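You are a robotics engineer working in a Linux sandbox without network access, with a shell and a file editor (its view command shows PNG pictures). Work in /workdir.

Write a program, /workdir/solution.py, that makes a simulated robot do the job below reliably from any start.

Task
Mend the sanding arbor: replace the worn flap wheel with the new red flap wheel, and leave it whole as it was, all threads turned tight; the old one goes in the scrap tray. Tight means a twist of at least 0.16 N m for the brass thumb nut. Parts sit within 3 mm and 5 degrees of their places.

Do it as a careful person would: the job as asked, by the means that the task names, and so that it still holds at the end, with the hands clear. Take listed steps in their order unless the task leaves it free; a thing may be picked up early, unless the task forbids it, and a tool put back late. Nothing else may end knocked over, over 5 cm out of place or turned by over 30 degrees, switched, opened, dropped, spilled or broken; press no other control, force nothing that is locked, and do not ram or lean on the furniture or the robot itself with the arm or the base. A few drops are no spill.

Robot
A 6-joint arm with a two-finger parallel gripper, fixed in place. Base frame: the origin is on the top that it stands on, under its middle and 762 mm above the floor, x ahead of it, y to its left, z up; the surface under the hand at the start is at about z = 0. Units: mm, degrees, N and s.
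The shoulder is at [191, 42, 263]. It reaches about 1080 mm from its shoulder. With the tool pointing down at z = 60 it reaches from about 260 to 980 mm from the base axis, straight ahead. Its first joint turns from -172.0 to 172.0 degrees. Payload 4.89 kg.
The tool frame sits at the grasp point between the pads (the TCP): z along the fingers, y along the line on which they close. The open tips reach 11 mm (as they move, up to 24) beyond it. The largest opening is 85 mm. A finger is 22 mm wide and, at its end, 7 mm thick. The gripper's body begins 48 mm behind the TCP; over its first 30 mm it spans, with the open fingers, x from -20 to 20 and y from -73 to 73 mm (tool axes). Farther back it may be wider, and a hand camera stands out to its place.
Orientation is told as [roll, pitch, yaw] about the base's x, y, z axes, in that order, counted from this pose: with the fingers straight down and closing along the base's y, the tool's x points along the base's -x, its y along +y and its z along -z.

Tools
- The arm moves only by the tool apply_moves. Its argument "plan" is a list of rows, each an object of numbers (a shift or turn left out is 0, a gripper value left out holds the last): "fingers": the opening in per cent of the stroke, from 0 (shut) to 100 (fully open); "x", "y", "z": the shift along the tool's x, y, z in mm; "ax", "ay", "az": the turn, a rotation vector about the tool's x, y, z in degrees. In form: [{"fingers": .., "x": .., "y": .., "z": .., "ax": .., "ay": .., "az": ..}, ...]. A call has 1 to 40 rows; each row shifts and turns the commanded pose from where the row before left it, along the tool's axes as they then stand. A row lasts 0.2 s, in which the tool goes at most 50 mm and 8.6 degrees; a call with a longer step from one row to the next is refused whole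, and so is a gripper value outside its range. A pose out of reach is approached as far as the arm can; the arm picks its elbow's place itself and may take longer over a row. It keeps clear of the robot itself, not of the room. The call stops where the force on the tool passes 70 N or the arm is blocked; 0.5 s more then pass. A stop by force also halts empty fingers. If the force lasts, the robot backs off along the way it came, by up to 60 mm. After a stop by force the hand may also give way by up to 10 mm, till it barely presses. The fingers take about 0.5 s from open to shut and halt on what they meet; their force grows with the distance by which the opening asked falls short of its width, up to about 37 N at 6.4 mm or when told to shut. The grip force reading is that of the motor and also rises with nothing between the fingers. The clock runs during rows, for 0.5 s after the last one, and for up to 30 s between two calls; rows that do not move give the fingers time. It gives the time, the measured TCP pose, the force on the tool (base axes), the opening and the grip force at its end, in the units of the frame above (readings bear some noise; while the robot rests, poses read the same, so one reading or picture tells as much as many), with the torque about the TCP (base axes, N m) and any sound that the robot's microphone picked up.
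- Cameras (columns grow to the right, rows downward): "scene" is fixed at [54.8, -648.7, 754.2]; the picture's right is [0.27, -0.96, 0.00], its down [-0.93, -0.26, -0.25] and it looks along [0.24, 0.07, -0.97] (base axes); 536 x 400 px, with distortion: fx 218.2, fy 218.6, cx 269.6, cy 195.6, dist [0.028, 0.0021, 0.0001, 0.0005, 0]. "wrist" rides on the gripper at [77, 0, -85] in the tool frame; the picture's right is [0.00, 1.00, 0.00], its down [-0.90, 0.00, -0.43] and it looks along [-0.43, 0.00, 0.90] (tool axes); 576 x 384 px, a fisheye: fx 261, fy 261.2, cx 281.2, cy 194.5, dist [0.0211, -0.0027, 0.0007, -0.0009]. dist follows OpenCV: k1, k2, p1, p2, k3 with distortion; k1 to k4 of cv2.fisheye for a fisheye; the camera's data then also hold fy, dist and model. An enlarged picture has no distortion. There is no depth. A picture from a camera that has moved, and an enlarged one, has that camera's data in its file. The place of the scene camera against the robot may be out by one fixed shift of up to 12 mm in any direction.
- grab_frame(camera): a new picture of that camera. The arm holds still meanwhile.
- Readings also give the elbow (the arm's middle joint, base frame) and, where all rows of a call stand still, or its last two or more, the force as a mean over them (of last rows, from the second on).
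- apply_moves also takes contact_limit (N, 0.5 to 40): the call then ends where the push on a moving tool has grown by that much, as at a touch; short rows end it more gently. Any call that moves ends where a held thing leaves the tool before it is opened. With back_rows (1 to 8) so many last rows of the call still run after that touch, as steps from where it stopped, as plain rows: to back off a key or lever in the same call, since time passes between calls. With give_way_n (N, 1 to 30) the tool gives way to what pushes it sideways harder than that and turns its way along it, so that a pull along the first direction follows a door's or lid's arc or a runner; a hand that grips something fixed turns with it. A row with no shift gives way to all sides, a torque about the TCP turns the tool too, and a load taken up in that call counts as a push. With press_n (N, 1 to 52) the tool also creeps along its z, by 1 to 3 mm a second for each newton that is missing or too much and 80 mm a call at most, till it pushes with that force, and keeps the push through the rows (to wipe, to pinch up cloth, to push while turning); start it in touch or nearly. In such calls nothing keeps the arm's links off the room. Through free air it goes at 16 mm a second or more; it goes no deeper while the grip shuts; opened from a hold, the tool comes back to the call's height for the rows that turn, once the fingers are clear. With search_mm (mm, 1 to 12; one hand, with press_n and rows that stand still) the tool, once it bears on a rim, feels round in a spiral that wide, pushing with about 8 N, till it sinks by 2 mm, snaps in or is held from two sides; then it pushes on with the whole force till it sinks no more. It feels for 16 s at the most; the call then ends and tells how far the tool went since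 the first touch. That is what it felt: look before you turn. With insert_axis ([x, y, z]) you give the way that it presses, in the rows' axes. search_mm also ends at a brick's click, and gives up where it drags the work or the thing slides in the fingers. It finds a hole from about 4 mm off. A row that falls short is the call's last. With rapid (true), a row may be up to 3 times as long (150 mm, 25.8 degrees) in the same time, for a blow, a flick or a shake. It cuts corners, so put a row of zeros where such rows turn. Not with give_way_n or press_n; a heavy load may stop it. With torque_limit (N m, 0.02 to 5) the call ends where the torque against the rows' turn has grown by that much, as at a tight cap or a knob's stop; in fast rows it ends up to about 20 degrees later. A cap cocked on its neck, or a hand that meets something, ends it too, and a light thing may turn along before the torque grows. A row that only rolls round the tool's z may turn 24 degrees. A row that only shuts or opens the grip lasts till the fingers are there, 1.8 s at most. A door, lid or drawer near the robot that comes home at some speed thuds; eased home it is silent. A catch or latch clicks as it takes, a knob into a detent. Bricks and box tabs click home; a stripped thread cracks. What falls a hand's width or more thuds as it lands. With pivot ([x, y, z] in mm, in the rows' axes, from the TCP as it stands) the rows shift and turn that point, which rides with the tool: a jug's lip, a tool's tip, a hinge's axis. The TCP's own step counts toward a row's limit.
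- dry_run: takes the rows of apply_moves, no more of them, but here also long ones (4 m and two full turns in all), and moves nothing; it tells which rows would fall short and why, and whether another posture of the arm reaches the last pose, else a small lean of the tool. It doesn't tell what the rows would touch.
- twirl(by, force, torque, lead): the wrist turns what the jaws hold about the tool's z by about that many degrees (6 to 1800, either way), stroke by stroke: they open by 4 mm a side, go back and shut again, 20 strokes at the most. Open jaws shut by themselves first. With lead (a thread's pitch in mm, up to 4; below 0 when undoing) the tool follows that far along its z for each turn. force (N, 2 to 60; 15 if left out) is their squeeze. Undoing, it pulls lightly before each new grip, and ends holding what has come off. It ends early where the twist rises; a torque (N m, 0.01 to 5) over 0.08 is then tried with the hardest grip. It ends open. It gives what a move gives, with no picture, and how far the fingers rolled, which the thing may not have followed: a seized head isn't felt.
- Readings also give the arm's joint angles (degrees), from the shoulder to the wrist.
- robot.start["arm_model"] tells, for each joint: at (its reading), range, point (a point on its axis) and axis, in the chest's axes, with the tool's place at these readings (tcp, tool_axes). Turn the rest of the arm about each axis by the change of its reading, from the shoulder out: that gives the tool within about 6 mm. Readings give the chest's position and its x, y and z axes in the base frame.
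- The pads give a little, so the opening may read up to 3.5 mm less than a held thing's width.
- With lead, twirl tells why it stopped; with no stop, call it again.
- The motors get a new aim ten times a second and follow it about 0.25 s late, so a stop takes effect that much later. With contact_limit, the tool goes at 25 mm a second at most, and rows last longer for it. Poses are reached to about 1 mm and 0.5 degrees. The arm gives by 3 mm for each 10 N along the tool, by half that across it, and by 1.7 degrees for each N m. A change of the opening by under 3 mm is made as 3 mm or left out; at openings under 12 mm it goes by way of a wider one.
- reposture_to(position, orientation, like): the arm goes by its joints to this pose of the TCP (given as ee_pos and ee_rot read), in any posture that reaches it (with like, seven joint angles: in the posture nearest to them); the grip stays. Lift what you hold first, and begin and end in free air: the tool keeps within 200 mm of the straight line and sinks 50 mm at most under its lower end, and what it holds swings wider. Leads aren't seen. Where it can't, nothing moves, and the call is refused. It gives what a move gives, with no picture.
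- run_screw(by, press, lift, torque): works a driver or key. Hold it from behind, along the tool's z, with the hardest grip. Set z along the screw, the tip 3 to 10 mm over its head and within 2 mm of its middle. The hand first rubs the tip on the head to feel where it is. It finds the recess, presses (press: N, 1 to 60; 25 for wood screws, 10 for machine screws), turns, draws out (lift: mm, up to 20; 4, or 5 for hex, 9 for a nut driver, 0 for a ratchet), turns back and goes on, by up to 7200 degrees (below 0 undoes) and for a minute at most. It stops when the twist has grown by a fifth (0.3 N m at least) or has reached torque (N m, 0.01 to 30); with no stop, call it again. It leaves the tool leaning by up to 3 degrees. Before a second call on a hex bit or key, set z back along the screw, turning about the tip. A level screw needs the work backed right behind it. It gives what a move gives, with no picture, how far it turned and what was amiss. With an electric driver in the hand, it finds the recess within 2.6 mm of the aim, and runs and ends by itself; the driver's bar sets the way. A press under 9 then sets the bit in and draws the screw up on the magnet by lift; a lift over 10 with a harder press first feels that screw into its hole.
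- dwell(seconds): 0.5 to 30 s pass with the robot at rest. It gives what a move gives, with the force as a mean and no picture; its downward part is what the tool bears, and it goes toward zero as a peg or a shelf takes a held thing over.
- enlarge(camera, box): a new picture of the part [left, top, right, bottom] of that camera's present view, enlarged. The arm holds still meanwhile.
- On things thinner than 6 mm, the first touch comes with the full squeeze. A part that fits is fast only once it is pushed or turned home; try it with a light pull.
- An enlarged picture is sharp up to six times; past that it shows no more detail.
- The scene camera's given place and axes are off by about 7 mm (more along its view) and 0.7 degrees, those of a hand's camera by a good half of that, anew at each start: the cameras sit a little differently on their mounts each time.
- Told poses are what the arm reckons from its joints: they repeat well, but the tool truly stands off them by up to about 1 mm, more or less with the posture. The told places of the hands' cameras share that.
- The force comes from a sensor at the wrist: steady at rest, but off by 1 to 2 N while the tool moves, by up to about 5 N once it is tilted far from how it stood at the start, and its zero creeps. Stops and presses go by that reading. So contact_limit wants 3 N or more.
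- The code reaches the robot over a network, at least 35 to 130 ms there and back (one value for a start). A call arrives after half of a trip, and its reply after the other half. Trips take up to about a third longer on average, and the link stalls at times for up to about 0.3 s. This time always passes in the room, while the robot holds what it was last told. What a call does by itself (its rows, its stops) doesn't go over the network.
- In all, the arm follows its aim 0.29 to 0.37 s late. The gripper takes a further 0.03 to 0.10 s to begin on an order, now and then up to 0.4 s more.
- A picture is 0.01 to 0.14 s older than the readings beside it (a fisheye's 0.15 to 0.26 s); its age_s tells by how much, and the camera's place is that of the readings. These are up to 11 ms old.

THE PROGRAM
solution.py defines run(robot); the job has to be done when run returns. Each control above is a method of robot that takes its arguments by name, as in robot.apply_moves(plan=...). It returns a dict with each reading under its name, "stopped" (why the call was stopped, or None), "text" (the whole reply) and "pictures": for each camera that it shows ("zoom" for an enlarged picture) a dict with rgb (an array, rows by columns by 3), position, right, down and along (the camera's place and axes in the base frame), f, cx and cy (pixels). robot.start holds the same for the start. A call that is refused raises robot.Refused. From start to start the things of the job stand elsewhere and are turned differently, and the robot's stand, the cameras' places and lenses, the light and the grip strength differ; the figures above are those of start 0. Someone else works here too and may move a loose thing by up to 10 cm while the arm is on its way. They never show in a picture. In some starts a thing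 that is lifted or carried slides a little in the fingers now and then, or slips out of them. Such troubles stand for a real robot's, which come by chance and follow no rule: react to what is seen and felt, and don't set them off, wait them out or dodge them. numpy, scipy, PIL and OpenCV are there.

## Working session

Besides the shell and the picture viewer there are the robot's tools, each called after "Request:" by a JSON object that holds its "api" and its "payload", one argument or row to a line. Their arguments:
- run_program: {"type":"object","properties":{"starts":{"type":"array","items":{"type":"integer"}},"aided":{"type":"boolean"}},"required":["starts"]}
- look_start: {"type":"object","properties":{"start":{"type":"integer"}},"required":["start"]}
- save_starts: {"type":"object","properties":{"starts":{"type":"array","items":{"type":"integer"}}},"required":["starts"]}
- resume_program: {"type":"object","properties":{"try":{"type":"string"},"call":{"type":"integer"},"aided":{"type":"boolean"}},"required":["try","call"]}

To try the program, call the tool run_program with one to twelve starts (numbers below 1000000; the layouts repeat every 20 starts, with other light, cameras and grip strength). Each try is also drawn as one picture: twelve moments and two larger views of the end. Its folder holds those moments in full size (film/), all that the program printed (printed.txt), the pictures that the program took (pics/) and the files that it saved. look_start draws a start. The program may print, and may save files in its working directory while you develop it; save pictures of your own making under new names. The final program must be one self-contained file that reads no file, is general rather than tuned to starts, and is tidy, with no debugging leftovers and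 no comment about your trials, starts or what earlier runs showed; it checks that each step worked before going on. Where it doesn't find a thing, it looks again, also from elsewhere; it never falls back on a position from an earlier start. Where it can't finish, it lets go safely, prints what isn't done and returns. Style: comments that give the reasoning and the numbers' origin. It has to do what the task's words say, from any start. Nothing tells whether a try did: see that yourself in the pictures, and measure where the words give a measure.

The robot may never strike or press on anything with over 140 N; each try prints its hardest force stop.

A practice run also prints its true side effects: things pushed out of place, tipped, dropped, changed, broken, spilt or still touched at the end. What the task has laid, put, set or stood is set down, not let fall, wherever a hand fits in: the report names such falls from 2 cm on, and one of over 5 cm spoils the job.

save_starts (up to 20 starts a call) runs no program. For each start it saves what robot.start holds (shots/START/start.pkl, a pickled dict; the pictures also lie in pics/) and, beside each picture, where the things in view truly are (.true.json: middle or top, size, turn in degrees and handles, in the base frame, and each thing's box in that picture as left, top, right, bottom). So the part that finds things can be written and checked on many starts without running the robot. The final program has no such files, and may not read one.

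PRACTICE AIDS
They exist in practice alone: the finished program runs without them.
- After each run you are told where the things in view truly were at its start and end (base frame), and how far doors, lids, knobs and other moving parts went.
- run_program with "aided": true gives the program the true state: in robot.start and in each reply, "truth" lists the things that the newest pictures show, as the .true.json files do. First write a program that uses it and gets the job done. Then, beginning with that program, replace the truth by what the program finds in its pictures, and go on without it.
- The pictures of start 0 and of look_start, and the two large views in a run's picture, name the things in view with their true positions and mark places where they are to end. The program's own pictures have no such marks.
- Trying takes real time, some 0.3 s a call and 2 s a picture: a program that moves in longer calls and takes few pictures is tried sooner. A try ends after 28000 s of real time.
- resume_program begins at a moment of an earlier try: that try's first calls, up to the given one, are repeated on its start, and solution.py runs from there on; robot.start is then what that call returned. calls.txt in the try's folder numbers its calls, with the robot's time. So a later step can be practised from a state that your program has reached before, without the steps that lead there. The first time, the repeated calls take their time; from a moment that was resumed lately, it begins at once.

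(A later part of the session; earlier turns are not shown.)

View /tmp/a.png

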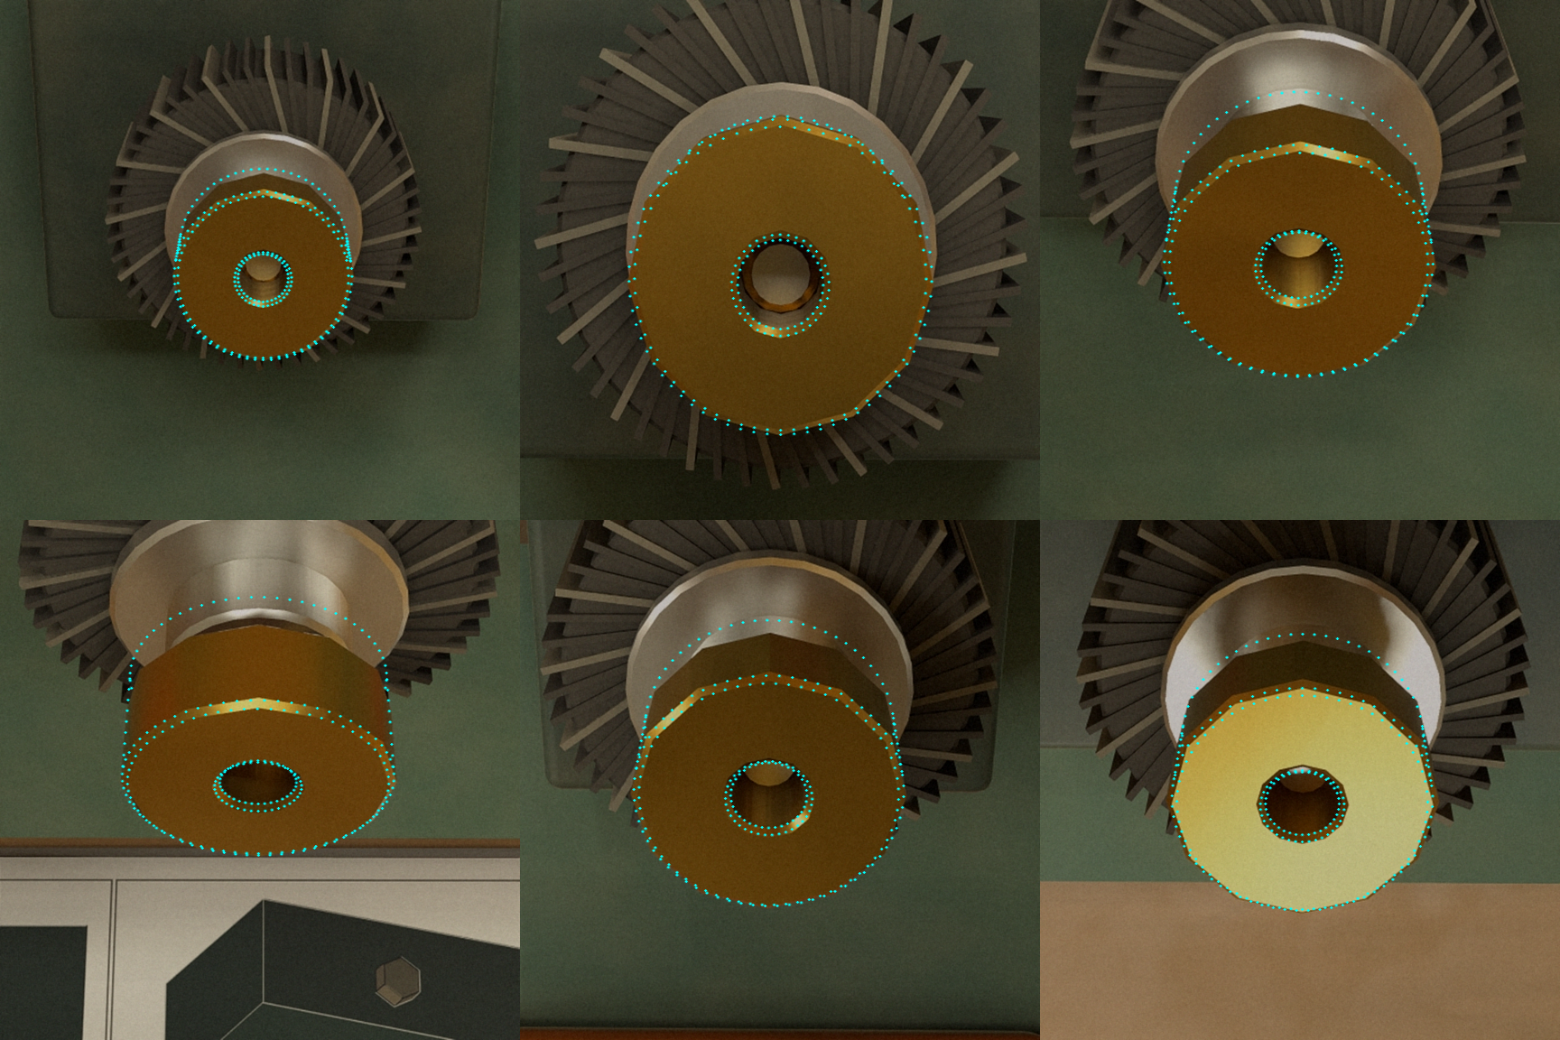

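```bash
cd /workdir && ls -la . dev && cat dev/p1_vision.py
```

```text
.:
total 36
drwxr-xr-x  7 agent agent 4096 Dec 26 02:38 .
drwxr-xr-x 22 root  root  4096 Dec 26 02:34 ..
drwxr-xr-x  2 agent agent 4096 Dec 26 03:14 dev
drwxr-xr-x  2 agent agent 4096 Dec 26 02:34 pics
drwxr-xr-x 26 agent agent 4096 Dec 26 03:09 runs
drwxr-xr-x 22 agent agent 4096 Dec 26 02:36 shots
-rw-r--r--  1 agent agent 5196 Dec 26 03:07 solution.py
drwxr-xr-x  3 agent agent 4096 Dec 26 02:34 start0

dev:
total 56
drwxr-xr-x 2 agent agent  4096 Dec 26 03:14 .
drwxr-xr-x 7 agent agent  4096 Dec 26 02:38 ..
-rw-r--r-- 1 agent agent  4125 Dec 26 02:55 aided2.py
-rw-r--r-- 1 agent agent  2241 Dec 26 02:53 base.py
-rw-r--r-- 1 agent agent  2209 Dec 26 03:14 cal.pkl
-rw-r--r-- 1 agent agent  5196 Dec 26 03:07 collect.py
-rw-r--r-- 1 agent agent 12635 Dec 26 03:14 p1_vision.py
-rw-r--r-- 1 agent agent   589 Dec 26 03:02 sheet.py
-rw-r--r-- 1 agent agent  1802 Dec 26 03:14 t_geom.py
import cv2
import numpy as np
from scipy.ndimage import map_coordinates
from scipy.optimize import least_squares
from scipy.spatial.transform import Rotation

UP = np.array([0.0, 0.0, 1.0])


# ---------------------------------------------------------------- geometry

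def unit(v):
    return np.asarray(v, float) / np.linalg.norm(v)


def turn(axis, degrees):
    return Rotation.from_rotvec(unit(axis) * np.radians(degrees)).as_matrix()


def angle(a, b):
    return np.degrees(np.arctan2(np.linalg.norm(np.cross(a, b)), np.dot(a, b)))


def swing(a, b):
    """The shortest rotation that takes direction a to direction b."""
    return Rotation.align_vectors([b], [a])[0].as_matrix()


def wrap(degrees):
    return (degrees + 180) % 360 - 180


def at_height(point, z):
    return np.array([point[0], point[1], z], float)


def gap(a, b):
    """Distance as seen from above."""
    return float(np.hypot(a[0] - b[0], a[1] - b[1]))


def hand_down(yaw):
    """Tool axes (as columns) with the fingers straight down."""
    return turn(UP, yaw) @ np.diag([-1.0, 1.0, -1.0])


def yaw_of(axes):
    return np.degrees(np.arctan2(-axes[0, 1], axes[1, 1]))


def tip_reach(opening):
    """How far the finger tips stand beyond the TCP: they swing on 57 mm links, from 11 mm (open) to 24."""
    return np.sqrt(56.8 ** 2 - (opening / 2 - 5.3) ** 2) - 32.3


class Pose:
    """Where a round part is: the middle of its lower face, and the direction from there to its upper face."""

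    def __init__(self, foot, axis=UP, score=0.0):
        self.foot, self.axis, self.score = np.array(foot, float), unit(axis), score

    def at(self, height):
        return self.foot + height * self.axis

    @property
    def tilt(self):
        return angle(self.axis, UP)


# ---------------------------------------------------------------- pictures

class View:
    """A picture with its camera. mount corrects the told camera: a shift (mm) and a turn (degrees) in its own axes."""

    def __init__(self, picture, mount=np.zeros(6), hand=None):
        self.data, self.rgb, self.hand = picture, picture.get("rgb"), hand
        self.focal = np.array([picture["f"], picture.get("fy", picture["f"])])
        self.middle = np.array([picture["cx"], picture["cy"]])
        self.model = picture.get("model")
        self.tensors = {}
        self.remount(mount)

    def remount(self, mount):
        told = Rotation.from_matrix(np.array([self.data[k] for k in ("right", "down", "along")]).T).as_matrix()
        self.eye = np.asarray(self.data["position"]) + told @ mount[:3]
        self.axes = told @ Rotation.from_rotvec(mount[3:], degrees=True).as_matrix()

    def project(self, points):
        v = (np.asarray(points, float) - self.eye) @ self.axes
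        k = self.data.get("dist")
        if self.model == "fisheye":
            r = np.hypot(v[..., 0], v[..., 1]) + 1e-9
            t = np.arctan2(r, v[..., 2])
            flat = v[..., :2] * (t * np.polyval([k[3], k[2], k[1], k[0], 1], np.minimum(t, 1.4) ** 2) / r)[..., None]
        else:
            flat = v[..., :2] / np.maximum(v[..., 2:], 1e-3)
            if self.model == "radial":
                flat = flat * np.polyval([k[4], k[1], k[0], 1], np.minimum((flat ** 2).sum(-1), 4))[..., None]
        return flat * self.focal + self.middle

    def ray(self, pixel):
        flat = (np.asarray(pixel, float) - self.middle) / self.focal
        if self.model:
            undistort = cv2.fisheye.undistortPoints if self.model == "fisheye" else cv2.undistortPoints
            flat = undistort(flat.reshape(1, 1, 2), np.eye(3), np.asarray(self.data["dist"], float)).ravel()
        return self.axes @ unit([flat[0], flat[1], 1])

    def on_level(self, pixel, z):
        ray = self.ray(pixel)
        return self.eye + ray * (z - self.eye[2]) / ray[2]

    def px_per_mm(self, point):
        return self.focal[0] / np.linalg.norm(point - self.eye)

    def shows(self, pixels, margin=2):
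        height, width = self.rgb.shape[:2]
        return ((pixels > margin) & (pixels < np.array([width, height]) - 1 - margin)).all(-1)

    def behind_fingers(self, points):
        """Which points the hand's own fingers (22 mm wide, 7 thick at the end, then thicker) hide."""
        if self.hand is None:
            return np.zeros(len(points), bool)
        tcp, axes, opening = self.hand
        eye, local = (self.eye - tcp) @ axes, (points - tcp) @ axes
        hidden = np.zeros(len(points), bool)
        for x in np.linspace(-11.5, 11.5, 7):
            share = (x - eye[0]) / np.minimum(local[:, 0] - eye[0], -1e-6)
            _, y, z = (eye + share[:, None] * (local - eye)).T
            back, side = tip_reach(opening) + 1 - z, np.abs(y) - opening / 2
            hidden |= (share < 1) & (back > 0) & (side > -0.7) & (side < 8 + 0.7 * back)
        return hidden

    def tensor(self, blur):
        """The colour structure tensor (xx, xy, yy): edges of any colour or polarity, as bare metal needs.

        The square root evens out dark and bright; the unit is the picture's median gradient, that is its grain.
        """
        blur = max(0.8, round(blur * 2) / 2)
        if blur not in self.tensors:
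            image = cv2.GaussianBlur(np.sqrt(self.rgb.astype(np.float32) + 4), (0, 0), blur)
            gx, gy = (cv2.Sobel(image, cv2.CV_32F, *order) for order in ((1, 0), (0, 1)))
            field = np.stack([(gx * gx).sum(2), (gx * gy).sum(2), (gy * gy).sum(2)])
            self.tensors[blur] = field / (np.percentile(field[0] + field[2], 30) + 0.05 / blur)
        return self.tensors[blur]


class Shape:
    """A turned part: stacked cylinders (radius, from, to) and the circles (radius, height) that show as edges."""

    def __init__(self, solids, rims):
        self.solids, self.rims = solids, rims
        self.radius = max(r for r, _, _ in solids)
        self.height = max(top for _, _, top in solids)

    def outline(self, pose, view):
        """Points and tangents of the edges that the view can show, in the part's own axes."""
        frame = swing(UP, pose.axis)
        eye = (view.eye - pose.foot) @ frame
        points, tangents = [], []
        for r, z in self.rims:
            a = np.linspace(0, 2 * np.pi, int(24 + 3 * min(r, 16)), endpoint=False)
            points.append(np.c_[r * np.cos(a), r * np.sin(a), np.full(len(a), z)])
            tangents.append(np.c_[-np.sin(a), np.cos(a), 0 * a])
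        for r, low, high in self.solids:
            reach = np.hypot(eye[0], eye[1])
            if reach > r + 15 and high - low > 5:
                z = np.arange(low + 1.5, high - 1, 1.5)
                for a in np.arctan2(eye[1], eye[0]) + np.array([-1, 1]) * np.arccos(r / reach):
                    points.append(np.c_[np.full(len(z), r * np.cos(a)), np.full(len(z), r * np.sin(a)), z])
                    tangents.append(np.tile(UP, (len(z), 1)))
        points, tangents = np.vstack(points), np.vstack(tangents)
        toward = (eye - points) / np.linalg.norm(eye - points, axis=1)[:, None]
        path = points[:, None] + toward[:, None] * np.geomspace(0.4, 70, 36)[:, None]
        radial, z = np.hypot(path[..., 0], path[..., 1]), path[..., 2]
        seen = np.ones(len(points), bool)
        for r, low, high in self.solids:
            seen &= ~((radial < r - 0.5) & (z > low + 0.3) & (z < high - 0.4)).any(1)
        world = pose.foot + points @ frame.T
        seen &= ~view.behind_fingers(world)
        return points[seen], tangents[seen]


def drawn(view, pose, points, tangents):
    """Pixels and unit normals of a part's edge points."""
    frame = swing(UP, pose.axis)
    pixels = view.project(pose.foot + points @ frame.T)
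    along = view.project(pose.foot + (points + 0.1 * tangents) @ frame.T) - pixels
    along /= np.linalg.norm(along, axis=1)[:, None] + 1e-9
    return pixels, along[:, ::-1] * [1, -1]


def slide(shape, view, pose, reach, blur_mm=0.5):
    """Shift the outline over the picture by up to reach mm to where most edges run along it.

    Returns the pixel that the part's middle goes to, and the agreement there (0 to 1).
    """
    middle = pose.at(shape.height / 2)
    scale = view.px_per_mm(middle)
    xx, xy, yy = view.tensor(blur_mm * scale)
    step = max(1, int(blur_mm * scale * 0.8))
    field = ((xx - yy + 2j * xy) / (xx + yy + 40))[::step, ::step]
    pixels, normals = drawn(view, pose, *shape.outline(pose, view))
    near = view.shows(pixels, -reach * scale)
    if near.sum() < 20:
        return view.project(middle), 0.0
    n = int(reach * scale / step) + 1
    field = np.pad(field, 2 * n + 2)
    votes = np.zeros((2 * n + 1, 2 * n + 1))
    for (u, v), (nx, ny) in zip(np.rint(pixels[near] / step).astype(int) + n + 2, normals[near]):
        votes += (field[v:v + 2 * n + 1, u:u + 2 * n + 1] * complex(nx, -ny) ** 2).real
    v, u = np.unravel_index(votes.argmax(), votes.shape)
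    return view.project(middle) + step * np.array([u - n, v - n]), votes.max() / len(pixels)


def snap(view, pixels, normals, scale, spread):
    """For each outline point: the offset (px) along its normal to the likeliest edge, and that edge's weight."""
    offsets = np.linspace(-2.5, 2.5, 31) * spread * scale
    path = pixels[:, None] + normals[:, None] * offsets[:, None]
    xx, xy, yy = (map_coordinates(part, [path[..., 1], path[..., 0]], order=1, mode="nearest")
                  for part in view.tensor(0.3 * spread * scale))
    nx, ny = normals[:, :1], normals[:, 1:]
    across = nx * nx * xx + 2 * nx * ny * xy + ny * ny * yy
    left, here, right = (np.sqrt(np.maximum(across[:, i:29 + i], 0)) for i in range(3))
    clear = np.clip((2 * across - xx - yy) / (xx + yy + 40), 0, 1)[:, 1:-1]
    merit = clear * ((here >= left) & (here > right)) * np.exp(-0.5 * (offsets[1:-1] / (spread * scale)) ** 2)
    rows, best = np.arange(len(pixels)), (merit * here ** 0.3).argmax(1)
    left, here, right = left[rows, best], here[rows, best], right[rows, best]
    between = np.clip(0.5 * (right - left) / np.maximum(2 * here - left - right, 1e-6), -0.5, 0.5)
    return offsets[best + 1] + between * (offsets[1] - offsets[0]), merit[rows, best] * view.shows(pixels)


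def refine(shape, views, pose, belief=None, spreads=(1.2, 0.8, 0.5, 0.3, 0.3)):
    """Pull a pose onto the edges in the views, with a search band (mm) that narrows.

    belief(pose) gives further residuals, each in units of its standard deviation. The score of the result is
    the share of the outline that has an edge on it.
    """
    for spread in spreads:
        frame, middle = swing(UP, pose.axis), pose.at(shape.height / 2)
        terms = []
        for view in views:
            points, tangents = shape.outline(pose, view)
            pixels, normals = drawn(view, pose, points, tangents)
            scale = view.px_per_mm(middle)
            offsets, weights = snap(view, pixels, normals, scale, max(spread, 0.9 / scale))
            terms.append((view, points, pixels + normals * offsets[:, None], normals / scale, weights))

        def moved(x):
            tipped = Rotation.from_rotvec(frame[:, :2] @ x[3:], degrees=True).as_matrix() @ frame
            return Pose(middle + x[:3] - tipped[:, 2] * shape.height / 2, tipped[:, 2]), tipped

        def residuals(x):
            trial, tipped = moved(x)
            # Neighbouring edge points err together, so each counts as if good to 1 mm only.
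            parts = [np.sqrt(w) * ((view.project(trial.foot + p @ tipped.T) - goal) * n).sum(1)
                     for view, p, goal, n, w in terms]
            return np.concatenate(parts + [0.02 * x] + ([belief(trial)] if belief else []))

        x, base = np.zeros(5), residuals(np.zeros(5))
        slopes = np.array([(residuals(x + 0.01 * e) - base) / 0.01 for e in np.eye(5)]).T
        pose = moved(np.linalg.lstsq(slopes, -base, rcond=None)[0])[0]
    weights = np.concatenate([term[4] for term in terms])
    pose.score = float(weights.sum() / max(len(weights), 40))
    return pose


def standing(z=None, firm=0.3):
    """The belief that a part stands upright, on a face at height z if that is given."""
    return lambda pose: np.r_[pose.axis[:2] / np.radians(firm), [] if z is None else (pose.foot[2] - z) / firm]


def find_upright(shape, view, guess, reach, belief):
    """Fit a part that is within reach mm of the guess and about as high."""
    pose = Pose(guess.foot, guess.axis)
    for limit, blur in ((reach, 0.8), (3, 0.4)):
        pixel, _ = slide(shape, view, pose, limit, blur)
        middle = pose.at(shape.height / 2)
        pose = Pose(pose.foot + view.on_level(pixel, middle[2]) - middle, pose.axis)
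    return refine(shape, [view], pose, belief)
```

```bash
cd /workdir && cat dev/t_geom.py && cat dev/collect.py
```

```text
import sys,pickle,glob; sys.path.insert(0,'dev')
from p1_vision import *
NUT=Shape([(14.66,0,15)],[(14.66,14.4),(14.06,15),(14.66,0.6),(4.7,15),(4.15,14.4)])
def overlay(shape,view,pose,im=None,col=(0,255,255)):
    im=view.rgb.copy() if im is None else im
    px,_=drawn(view,pose,*shape.outline(pose,view))
    for u,v in px: cv2.circle(im,(int(u*16),int(v*16)),14,col,-1,cv2.LINE_AA,4)
    return im
def calibrate(pics,guess,use_tcp=False):
    seen=[]
    for v in pics:
        p=find_upright(NUT,v,guess,14,standing())
        p=refine(NUT,[v],p,standing())
        seen.append((v,p,(p.at(12)-v.eye)@v.axes))
    def res(x):
        out=[x[:3]/4,x[3:6]/0.4]
        for v,p,loc in seen:
            v.remount(x[:6]); m=(x[6:]-v.eye)@v.axes; r=unit(loc); d=m-loc; al=d@r
            out+= [(d-al*r)/0.15,[al/(np.linalg.norm(loc)**2/150**2*1.5)]]
        return np.concatenate(out)
    s=least_squares(res,np.r_[np.zeros(6),guess.at(12)],loss='soft_l1')
    return s.x,res(s.x)[6:].reshape(-1,4),seen
if __name__=='__main__':
    np.set_printoptions(precision=2,suppress=True,linewidth=200)
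    cal={}
    for f in sorted(glob.glob('runs/01[01]*/shots.pkl')):
        S=pickle.load(open(f,'rb')); c=[t for t in S[0]['truth'] if 'nut' in t['name']][0]['centre']
        V=[View(s['pic'],hand=(s['p'],s['R'],s['w'])) for s in S if s['tag']=='cal']
        x,r,seen=calibrate(V,Pose([c[0],c[1],118]))
        cal[f]=x
        print(f[9:16],x[:6],x[6:]-[c[0],c[1],130],'lat',np.linalg.norm(r[:,:3],axis=1)*.15,'rng',r[:,3],'sc %.2f'%min(p.score for _,p,_ in seen))
    pickle.dump(cal,open('dev/cal.pkl','wb'))
    for v,_,_ in seen: v.remount(np.zeros(6))
    cv2.imwrite('/tmp/a.png',np.vstack([np.hstack([cv2.resize(overlay(NUT,v,p),(520,520)) for v,p,_ in seen[i:i+3]]) for i in (0,3)])[...,::-1])
import numpy as np, cv2, pickle
from scipy.spatial.transform import Rotation as Rot
LOG=open('log.txt','w')
def log(*a): print(*a,file=LOG,flush=True)
R0=np.diag([-1.,1.,-1.])
def rot_of(rpy): return Rot.from_euler('xyz',rpy,degrees=True).as_matrix()@R0
def rz(d): return Rot.from_euler('z',d,degrees=True).as_matrix()
def ry(d): return Rot.from_euler('y',d,degrees=True).as_matrix()
def down(yaw): return rz(yaw)@R0
def wrap(a): return (a+180)%360-180
def truth(rep,name):
    for t in rep['truth']:
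        if t['name']==name: return t
def fk(m,q):
    R=np.eye(3);t=np.zeros(3)
    for p,ax,q0,qq in zip(m['point'],m['axis'],m['at'],q):
        Rj=Rot.from_rotvec(np.array(ax)*np.radians(qq-q0)).as_matrix(); p=np.array(p)
        t=t+R@(p-Rj@p);R=R@Rj
    return R@m['tcp']+t+[0,0,263],R@np.array(m['tool_axes']).T
class Arm:
    def __init__(s,robot): s.r=robot; s.take(robot.start)
    def take(s,l):
        s.last=l; s.p=np.array(l['ee_pos'],float); s.R=rot_of(l['ee_rot']); s.q=l['joint angles']; return l
    def go(s,p,R=None,step=45,fingers=None,still=2,**kw):
        p=np.array(p,float); R=s.R if R is None else R
        yaw=lambda M: np.degrees(np.arctan2(-M[1,0],-M[0,0]))
        bearing=lambda v: np.degrees(np.arctan2(v[1],v[0]-60)-np.arcsin(133/np.hypot(v[0]-60,v[1])))
        j6=s.q[6]+wrap(bearing(p)-bearing(s.p)); d=j6-wrap(j6-wrap(yaw(R)-yaw(s.R)))
        rv=Rot.from_matrix((rz(d)@s.R).T@R).as_rotvec()
        n=int(max(1,np.ceil(np.linalg.norm(p-s.p)/step),np.ceil((abs(d)+np.degrees(np.linalg.norm(rv)))/8)))
        rows=[];Rk=s.R
        for k in range(1,n+1):
            Rn=rz(d*k/n)@s.R@Rot.from_rotvec(rv*k/n).as_matrix()
            v=np.r_[Rk.T@(p-s.p)/n,Rot.from_matrix(Rk.T@Rn).as_rotvec(degrees=True)]
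            rows.append(dict(zip('x y z ax ay az'.split(),map(float,v))));Rk=Rn
        if fingers is not None: rows[0]['fingers']=fingers
        rows+=[{}]*still
        for i in range(0,len(rows),40):
            s.take(s.r.apply_moves(plan=rows[i:i+40],**kw))
            if s.last['stopped']: break
        l=s.last; log('go',l['t'],np.round(s.p-p,1),l['ee_pos'],l['ee_rot'],'F',l['ft_force'],'w',l['gripper_width'],(l['stopped'] or '')[:60])
        return s.last
    def grip(s,f): s.take(s.r.apply_moves(plan=[{'fingers':f},{},{}])); log('grip',s.last['gripper_width'],s.last['gripper_force'],s.last['ft_force'])
def run(robot):
    a=Arm(robot); shots=[]
    up=lambda z:np.array([0,0,z*1.])
    def look(tag,at=None,half=60):
        if at is None: r=robot.grab_frame(camera='wrist'); pic=r['pictures']['wrist']
        else:
            w=robot.start['pictures']['wrist']; v=a.R.T@(at-a.p)-[77,0,-84]
            v=np.array([v[1],-.903*v[0]-.43*v[2],-.43*v[0]+.903*v[2]]); th=np.arctan2(np.hypot(v[0],v[1]),v[2])
            u=np.array([w['cx'],w['cy']])+w['f']*th*v[:2]/np.hypot(v[0],v[1])
            r=robot.enlarge(camera='wrist',box=[int(x) for x in (u[0]-half,u[1]-half,u[0]+half,u[1]+half)]); pic=r['pictures']['zoom']
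        shots.append(dict(tag=tag,pic=pic,p=a.p.copy(),R=a.R.copy(),truth=r['truth'],w=a.last['gripper_width'])); pickle.dump(shots,open('shots.pkl','wb'))
        log('  LOOK',tag,' | '.join(f"{t['name'][:5]} {t['centre']} {t['yaw']} {t['tilt']}".replace('.0','') for t in r['truth'] if t['name'][:3] in('red','bra','blu','arb') ))
        return r
    if a.q[1]<-50:
        m=robot.start['arm_model']
        a.go(a.p+up(120))
        for tgt in ([40,-15,0,90,75,90,40],[0,-28,0,112,84,90,0],[-40,-28,0,112,84,90,-40],[-80,-28,0,112,84,90,-80]):
            p,R=fk(m,tgt); a.take(robot.reposture_to(position=list(map(float,p)),orientation=[0,0,0],like=tgt))
    t=truth(robot.start,'brass thumb nut'); c=np.array(t['centre'][:2]+[0.]); Y=t['yaw']+90
    ex=rz(Y)[:,0]
    a.go([a.p[0],a.p[1],max(330,a.p[2])])
    a.go(c+55*ex+up(330),down(Y)); look('survey')
    T=c+up(133)
    def view(yaw,rel,tilt=0):
        R=down(Y+yaw)@ry(tilt); a.go(T-R@np.array(rel,float),R); look('cal',T,48)
    s=1 if a.q[6]<0 else -1
    view(0,[0,0,130]); view(0,[60,0,45]); view(0,[0,0,45]); view(0,[0,0,45],-25); view(-90*s,[0,0,45]); view(-180*s,[0,0,45]); view(-180*s,[0,0,130])
    a.go(c+up(230),down(Y)); r=look('over')
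    red=np.array(truth(r,'red flap wheel')['centre']); red[2]=0
    D=down(Y)
    if (red-c)@ex>0 and np.linalg.norm(red-c)<140: D=down(Y+180)
    if (red-c)@ex>0 and abs(np.cross(ex,red-c)[2])>60: D=down(Y)
    a.go(red+up(180),D); r=look('redfar')
    for k in range(3):
        red=np.array(truth(r,'red flap wheel')['centre']); red[2]=0
        a.go(red+up(95),D); r=look('red',red+up(42),72)
        if np.linalg.norm((truth(r,'red flap wheel')['centre']-red)[:2])<2: break
    a.go(red+up(43),step=15,contact_limit=10); r=look('red low',red+up(42),80)
    if a.last['stopped']: a.go(a.p+up(150)); return
    a.grip(0); look('red gripped',a.p,80)
    for k,p in enumerate([red+up(70),red+up(200),c+up(200),c+120*ex+up(200),c+up(200),red+up(200),red+up(50)]):
        a.go(p,D); r=look('carry',a.p,80)
        if a.last['gripper_width']<40:
            a.go(a.p,fingers=100,still=8); look('dropped'); return
    a.go(red+up(35),step=2,contact_limit=4); a.grip(100); a.go(red+up(200)); look('end')
```

```bash
cd /workdir && cat dev/base.py && cat dev/aided2.py
```

```text
import numpy as np, cv2, pickle
from scipy.spatial.transform import Rotation as Rot
R0=np.diag([-1.,1.,-1.])
def rot_of(rpy): return Rot.from_euler('xyz',rpy,degrees=True).as_matrix()@R0
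def down(yaw): return rot_of([0,0,yaw])
LOG=open('log.txt','w')
def log(*a): print(*a,file=LOG,flush=True)
class Arm:
    def __init__(s,robot):
        s.r=robot; s.last=robot.start; s.p=np.array(s.last['ee_pos'],float); s.R=rot_of(s.last['ee_rot'])
    def rows(s,p,R,step=45,turn=8,fingers=None):
        p=np.array(p,float)
        rv=Rot.from_matrix(s.R.T@R).as_rotvec()
        n=int(max(1,np.ceil(np.linalg.norm(p-s.p)/step),np.ceil(np.degrees(np.linalg.norm(rv))/turn)))
        out=[];Rk=s.R.copy();dR=Rot.from_rotvec(rv/n).as_matrix();a=np.degrees(rv/n)
        for k in range(n):
            d=Rk.T@(p-s.p)/n
            row=dict(x=d[0],y=d[1],z=d[2],ax=a[0],ay=a[1],az=a[2])
            row={k:float(v) for k,v in row.items()}
            if fingers is not None: row['fingers']=fingers
            out.append(row);Rk=Rk@dR
        return out
    def go(s,p,R=None,step=45,turn=8,fingers=None,**kw):
        if R is None: R=s.R
        rows=s.rows(p,R,step,turn,fingers)
        for i in range(0,len(rows),40):
            s.last=s.r.apply_moves(plan=rows[i:i+40],**kw)
        s.p=np.array(p,float);s.R=R
        if s.last['stopped']: s.sync()
        s.show('go')
        return s.last
    def exact(s,p,R=None,n=3):
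        if R is None: R=s.R
        for i in range(n):
            s.sync()
            if i and np.linalg.norm(s.p-p)<0.16 and np.degrees(Rot.from_matrix(s.R.T@R).magnitude())<0.12: break
            s.last=s.r.apply_moves(plan=s.rows(p,R)+[{}]*2); s.show('ex')
        s.sync()
    def sync(s):
        s.p=np.array(s.last['ee_pos'],float); s.R=rot_of(s.last['ee_rot'])
    def show(s,tag):
        l=s.last
        log(tag,'t',l['t'],l['ee_pos'],l['ee_rot'],'F',l['ft_force'],'M',l['moment'],'w',l['gripper_width'],l['gripper_force'],(l['stopped'] or '')[:70])
    def grip(s,f,n=4):
        s.last=s.r.apply_moves(plan=[{'fingers':f}]+[{}]*n); s.show('grip'); return s.last
def truth(rep,name):
    for t in rep['truth'] if isinstance(rep['truth'],list) else rep['truth']['things']:
        if t['name']==name: return t
NAMES=dict(nut='brass thumb nut',fl='clamping flange',old='worn flap wheel',red='red flap wheel')
def run(robot):
    a=Arm(robot)
    def look(tag,zoom=False):
        r=robot.grab_frame(camera='wrist')
        if zoom: robot.enlarge(camera='wrist',box=zoom)
        log('  LOOK',tag,' | '.join(f"{k} {t['centre']} {t['yaw']} {t['tilt']}".replace('.0','') for k,n in NAMES.items() for t in [truth(r,n)] if t))
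        return r
    def brief(r): log('   ',' ; '.join(l for l in r['text'].split('\n') if not l.startswith(('chest','elbow','joint','ft_f','gripper_f'))))
    Z=[210,170,354,314]
    t=truth(robot.start,NAMES['nut']); c=np.array(t['centre'][:2]+[0.]); Y=t['yaw']+90
    if Y>90: Y-=180
    ex=np.array([np.cos(np.radians(t['yaw']+90)),np.sin(np.radians(t['yaw']+90)),0]); ey=np.cross([0,0,1],ex)
    up=lambda z:np.array([0,0,z*1.])
    D=down(Y)
    a.go(c+up(260),D,fingers=55); r=look('over')
    red=np.array(truth(r,NAMES['red'])['centre'])
    spots=[c+ex*u+ey*v for u in (110,150) for v in (-100,-30,40,100)]
    spots=[s for s in spots if np.linalg.norm((s-red)[:2])>100]
    s1=spots[0]; s2=[s for s in spots if np.linalg.norm(s-s1)>65][0]
    a.go(c+up(143.5),step=20); a.exact(c+up(143.5),D,1); a.grip(0,2)
    rolled=0
    while True:
        a.last=robot.twirl(by=-min(720,max(180,2100-rolled)),force=30,lead=-1.25); brief(a.last); a.sync()
        rolled-=a.last['fingers rolled']
        if rolled<2090: continue
        a.exact(c+up(151),D,1); a.grip(0,2); p=a.p.copy()
        r=a.go(p+up(3),step=1)
        if r['ft_force'][2]>-3.5: break
        a.go(p)
        assert rolled<3000
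    a.go(c+up(175),step=15); look('nut up',Z)
    def held():
        assert a.last['gripper_width']>15
    def put(s,z,op):
        held(); a.go([s[0],s[1],a.p[2]]); look('carried'); held(); a.go(s+up(z+8)); look('low'); held()
        a.go(s+up(z-4),step=1.5,contact_limit=4); a.grip(op,2); a.sync(); a.go(s+up(z+40),D); look('put',Z)
    put(s1,12+26,55)
    a.go(s1+up(180)); a.exact(c+up(180),D,1); look('flange',Z)
    a.go(c+up(109.5+24),step=20); a.exact(c+up(133.5),D,1); a.grip(0,2); look('flange gripped',Z)
    a.go(c+up(175),step=8); look('flange up',Z)
    put(s2,12+29.5,55)
    a.go(s2+up(180)); a.exact(c+up(180),D,1); a.grip(90,1); look('old',Z)
    a.go(c+up(104),step=20); a.exact(c+up(104),D,1); a.grip(0,2); look('old gripped',Z)
    a.go(c+up(175),step=8); look('old up',Z)
    put(c-ey*205,16+30,85)
    a.go([a.p[0],a.p[1],180]); a.exact(c+up(180),D,1); look('spindle',Z)
    a.go(c+up(150)); look('spindle',Z); a.go(c+up(180))
    r=look('x'); red=np.array(truth(r,NAMES['red'])['centre']); red[2]=0
    a.go(red+up(180),fingers=90); a.go(red+up(90)); r=look('red',Z)
    red=np.array(truth(r,NAMES['red'])['centre']); red[2]=0
    a.exact(red+up(90),D,1); a.go(red+up(42),step=20); a.grip(0,2); look('red gripped',Z)
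    def fit(k,hz,seat,op):
        a.go([a.p[0],a.p[1],hz+25]); look('lifted',Z); held(); a.go(c+up(hz+25)); a.exact(c+up(hz+5),D,2); held(); r=look('above',Z)
        t=truth(r,NAMES[k]); d=c-t['centre']; d[2]=0
        if np.linalg.norm(d)>1.1: a.go(a.p+d)
        r=a.go([a.p[0],a.p[1],seat-3],step=2,contact_limit=5); brief(r); look('in',Z); a.sync()
        if a.p[2]>seat+2.5:
            a.last=robot.apply_moves(plan=[{}]*5,press_n=8,search_mm=3); brief(a.last); a.sync(); look('searched',Z)
        if op: a.grip(op,2); a.go(c+up(180),D); look('fitted',Z)
    fit('red',155,104,85)
    a.go(s2+up(180),fingers=55); a.go(s2+up(80)); r=look('flange',Z); s2=np.array(truth(r,NAMES['fl'])['centre']); s2[2]=0
    a.exact(s2+up(80),D,1); a.go(s2+up(41.5),step=20); a.grip(0,2); look('fl gripped',Z)
    fit('fl',154.5,133.5,55)
    a.go(s1+up(180),fingers=55); a.go(s1+up(80)); r=look('nut',Z); s1=np.array(truth(r,NAMES['nut'])['centre']); s1[2]=0
    a.exact(s1+up(80),D,1); a.go(s1+up(38),step=20); a.grip(0,2); look('nut gripped',Z)
    fit('nut',151,150,0)
    for k in range(10):
        a.last=robot.twirl(by=360,force=30,lead=1.25,torque=0.22); brief(a.last); a.sync(); look('twirl')
        if a.last['stopped'] : break
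    a.go(c+up(200)); look('end',Z)
```

```bash
cd /workdir && cat dev/sheet.py; ls runs runs/007_start0 runs/007_start0/pics | head -150; cat pics/000_*.true.json 2>/dev/null | head -5; ls pics | head; python -c "
import json;d=json.load(open('start0/pics/000_scene.json'));print(d)"; ls shots/0 shots/0/pics; python -c "
import json,glob
for f in glob.glob('shots/0/pics/*.true.json'):
    print(f); print(json.dumps(json.load(open(f)))[:3500])"; nproc; free -g
```

```text
import sys,glob,os
from PIL import Image, ImageDraw
def sheet(files,out,cols=5,w=288):
    ims=[Image.open(f).convert('RGB') for f in files]
    h=max(int(w*i.height/i.width) for i in ims)
    W=Image.new('RGB',(cols*w,h*((len(ims)+cols-1)//cols)))
    for j,(f,im) in enumerate(zip(files,ims)):
        im=im.resize((w,int(w*im.height/im.width)),Image.LANCZOS); ImageDraw.Draw(im).text((2,2),os.path.basename(f)[:-4],fill='yellow')
        W.paste(im,((j%cols)*w,(j//cols)*h))
    W.save(out)
if __name__=='__main__':
    sheet(sys.argv[4:],sys.argv[1],int(sys.argv[2]),int(sys.argv[3]))
runs:
002_start0
003_start0
004_start0
005_start0
006_start0
007_start0
008_start16
009_start16
010_start1
010_start2
010_start3
010_start5
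011_start10
011_start11
011_start12
011_start13
011_start14
011_start16
011_start18
011_start4
011_start6
011_start7
011_start8
011_start9

runs/007_start0:
calls.txt
film
film.png
log.txt
pics
printed.txt
solution.py

runs/007_start0/pics:
000_scene.json
000_scene.png
000_wrist.json
000_wrist.png
002_wrist.json
002_wrist.png
017_wrist.json
017_wrist.png
018_zoom.json
018_zoom.png
020_wrist.json
020_wrist.png
022_wrist.json
022_wrist.png
027_wrist.json
027_wrist.png
028_zoom.json
028_zoom.png
031_wrist.json
031_wrist.png
032_zoom.json
032_zoom.png
036_wrist.json
036_wrist.png
037_zoom.json
037_zoom.png
040_wrist.json
040_wrist.png
041_zoom.json
041_zoom.png
043_wrist.json
043_wrist.png
045_wrist.json
045_wrist.png
049_wrist.json
049_wrist.png
050_zoom.json
050_zoom.png
054_wrist.json
054_wrist.png
055_zoom.json
055_zoom.png
060_wrist.json
060_wrist.png
061_zoom.json
061_zoom.png
063_wrist.json
063_wrist.png
064_zoom.json
064_zoom.png
066_wrist.json
066_wrist.png
068_wrist.json
068_wrist.png
073_wrist.json
073_wrist.png
074_zoom.json
074_zoom.png
077_wrist.json
077_wrist.png
078_zoom.json
078_zoom.png
080_wrist.json
080_wrist.png
081_zoom.json
081_zoom.png
083_wrist.json
083_wrist.png
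086_wrist.json
086_wrist.png
087_zoom.json
087_zoom.png
091_wrist.json
091_wrist.png
092_zoom.json
092_zoom.png
095_wrist.json
095_wrist.png
096_zoom.json
096_zoom.png
100_wrist.json
100_wrist.png
101_zoom.json
101_zoom.png
103_wrist.json
103_wrist.png
104_zoom.json
104_zoom.png
107_wrist.json
107_wrist.png
108_zoom.json
108_zoom.png
112_wrist.json
112_wrist.png
113_zoom.json
113_zoom.png
117_wrist.json
117_wrist.png
118_zoom.json
118_zoom.png
120_wrist.json
120_wrist.png
121_zoom.json
121_zoom.png
125_wrist.json
125_wrist.png
126_zoom.json
126_zoom.png
128_wrist.json
128_wrist.png
129_zoom.json
129_zoom.png
132_wrist.json
132_wrist.png
{'position': [54.8, -648.7, 754.2], 'right': [0.2721, -0.9623, 0.0], 'down': [-0.9315, -0.2635, -0.2507], 'along': [0.2412, 0.0682, -0.9681], 'f': 218.2, 'cx': 269.6, 'cy': 195.6, 'fy': 218.6, 'dist': [0.028, 0.0021, 0.0001, 0.0005, 0], 'model': 'radial', 'age_s': 0.064}
shots/0:
pics
start.pkl

shots/0/pics:
000_scene.json
000_scene.png
000_scene.true.json
000_wrist.json
000_wrist.png
000_wrist.true.json
shots/0/pics/000_wrist.true.json
{"time_s": 0.0, "things": [{"name": "red flap wheel", "centre": [235.0, -500.0, 27.0], "size": [58.0, 57.0, 30.0], "yaw": 171.0, "tilt": 0, "foot_top_z": [12.0, 42.0], "box": [167, 62, 210, 102]}, {"name": "clamping flange", "centre": [145.0, -720.0, 111.0], "size": [36.0, 34.0, 13.0], "yaw": -90.0, "tilt": 0, "foot_top_z": [104.0, 117.0], "box": [43, 37, 65, 67]}, {"name": "brass thumb nut", "centre": [145.0, -720.0, 125.0], "size": [30.0, 30.0, 15.0], "yaw": -90.0, "tilt": 0, "foot_top_z": [118.0, 133.0], "box": [33, 38, 57, 68]}, {"name": "worn flap wheel", "centre": [145.0, -720.0, 89.0], "size": [58.0, 57.0, 30.0], "yaw": -90.0, "tilt": 0, "foot_top_z": [74.0, 104.0], "box": [38, 24, 86, 78]}, {"name":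 "scrap tray", "top": [145.0, -925.0, 16.0], "size": [134.0, 134.0], "yaw": -90.0}, {"name": "drill bit", "centre": [300.0, -269.0, 65.0], "size": [12.0, 12.0, 113.0], "yaw": -90.0, "tilt": 180, "foot_top_z": [8.0, 121.0], "box": [326, 116, 345, 133]}, {"name": "drill bit", "centre": [300.0, -217.0, 65.0], "size": [8.0, 8.0, 113.0], "yaw": -90.0, "tilt": 180, "foot_top_z": [8.0, 121.0], "box": [358, 118, 380, 134]}, {"name": "drill bit", "centre": [300.0, -191.0, 65.0], "size": [6.0, 6.0, 113.0], "yaw": -90.0, "tilt": 180, "foot_top_z": [8.0, 121.0], "box": [373, 120, 396, 134]}, {"name": "drill power switch", "centre": [425.0, -318.0, 46.0], "handles": [[418.0, -318.0, 46.0]], "moves": "turns", "axis": [1.0, 0.0, 0.0], "pivot": [435.0, -318.0, 46.0], "now": 0.0, "shut_open": [0.0, 90.0], "box": [288, 179, 308, 201]}, {"name": "extraction switch", "centre": [425.0, -402.0, 46.0], "handles": [[418.0, -402.0, 46.0]], "moves": "turns", "axis": [1.0, 0.0, 0.0], "pivot": [435.0, -402.0, 46.0], "now": 0.0, "shut_open": [0.0, 90.0], "box": [240, 179, 260, 201]}, {"name": "bit stand", "centre": [300.0, -230.0, 20.0], "size": [110.0, 44.0, 40.0], "yaw": -90.0, "tilt": 0, "foot_top_z": [0.0, 40.0], "box": [316, 103, 387, 135]}, {"name": "blue flap wheel", "centre": [100.0, -530.0, 27.0], "size": [58.0, 57.0, 30.0], "yaw": -90.0, "tilt": 0, "foot_top_z": [12.0, 42.0], "box": [143, -16, 193, 30]}]}
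shots/0/pics/000_scene.true.json
{"time_s": 0.0, "things": [{"name": "red flap wheel", "centre": [235.0, -500.0, 27.0], "size": [58.0, 57.0, 30.0], "yaw": 171.0, "tilt": 0, "foot_top_z": [12.0, 42.0], "box": [234, 177, 252, 195]}, {"name": "clamping flange", "centre": [145.0, -720.0, 111.0], "size": [36.0, 34.0, 13.0], "yaw": -90.0, "tilt": 0, "foot_top_z": [104.0, 117.0], "box": [295, 220, 307, 232]}, {"name": "brass thumb nut", "centre": [145.0, -720.0, 125.0], "size": [30.0, 30.0, 15.0], "yaw": -90.0, "tilt": 0, "foot_top_z": [118.0, 133.0], "box": [296, 220, 307, 230]}, {"name": "worn flap wheel", "centre": [145.0, -720.0, 89.0], "size": [58.0, 57.0, 30.0], "yaw": -90.0, "tilt": 0, "foot_top_z": [74.0, 104.0], "box": [291, 216, 310, 236]}, {"name": "scrap tray", "top": [145.0, -925.0, 16.0], "size": [134.0, 134.0], "yaw": -90.0}, {"name": "drill bit", "centre": [300.0, -269.0, 65.0], "size": [12.0, 12.0, 113.0], "yaw": -90.0, "tilt": 180, "foot_top_z": [8.0, 121.0], "box": [175, 139, 188, 153]}, {"name": "drill bit", "centre": [300.0, -217.0, 65.0], "size": [8.0, 8.0, 113.0], "yaw": -90.0, "tilt": 180, "foot_top_z": [8.0, 121.0], "box": [161, 136, 174, 149]}, {"name": "drill bit", "centre": [300.0, -191.0, 65.0], "size": [6.0, 6.0, 113.0], "yaw": -90.0, "tilt": 180, "foot_top_z": [8.0, 121.0], "box": [153, 134, 166, 147]}, {"name": "drill power switch", "centre": [425.0, -318.0, 46.0], "handles": [[418.0, -318.0, 46.0]], "moves": "turns", "axis": [1.0, 0.0, 0.0], "pivot": [435.0, -318.0, 46.0], "now": 0.0, "shut_open": [0.0, 90.0], "box": [206, 118, 216, 130]}, {"name": "extraction switch", "centre": [425.0, -402.0, 46.0], "handles": [[418.0, -402.0, 46.0]], "moves": "turns", "axis": [1.0, 0.0, 0.0], "pivot": [435.0, -402.0, 46.0], "now": 0.0, "shut_open": [0.0, 90.0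], "box": [228, 124, 238, 136]}, {"name": "bit stand", "centre": [300.0, -230.0, 20.0], "size": [110.0, 44.0, 40.0], "yaw": -90.0, "tilt": 0, "foot_top_z": [0.0, 40.0], "box": [159, 140, 196, 162]}, {"name": "blue flap wheel", "centre": [100.0, -530.0, 27.0], "size": [58.0, 57.0, 30.0], "yaw": -90.0, "tilt": 0, "foot_top_z": [12.0, 42.0], "box": [230, 217, 249, 234]}]}
2
               total        used        free      shared  buff/cache   available
Mem:               3           0           3           0           0           3
Swap:              0           0           0
```

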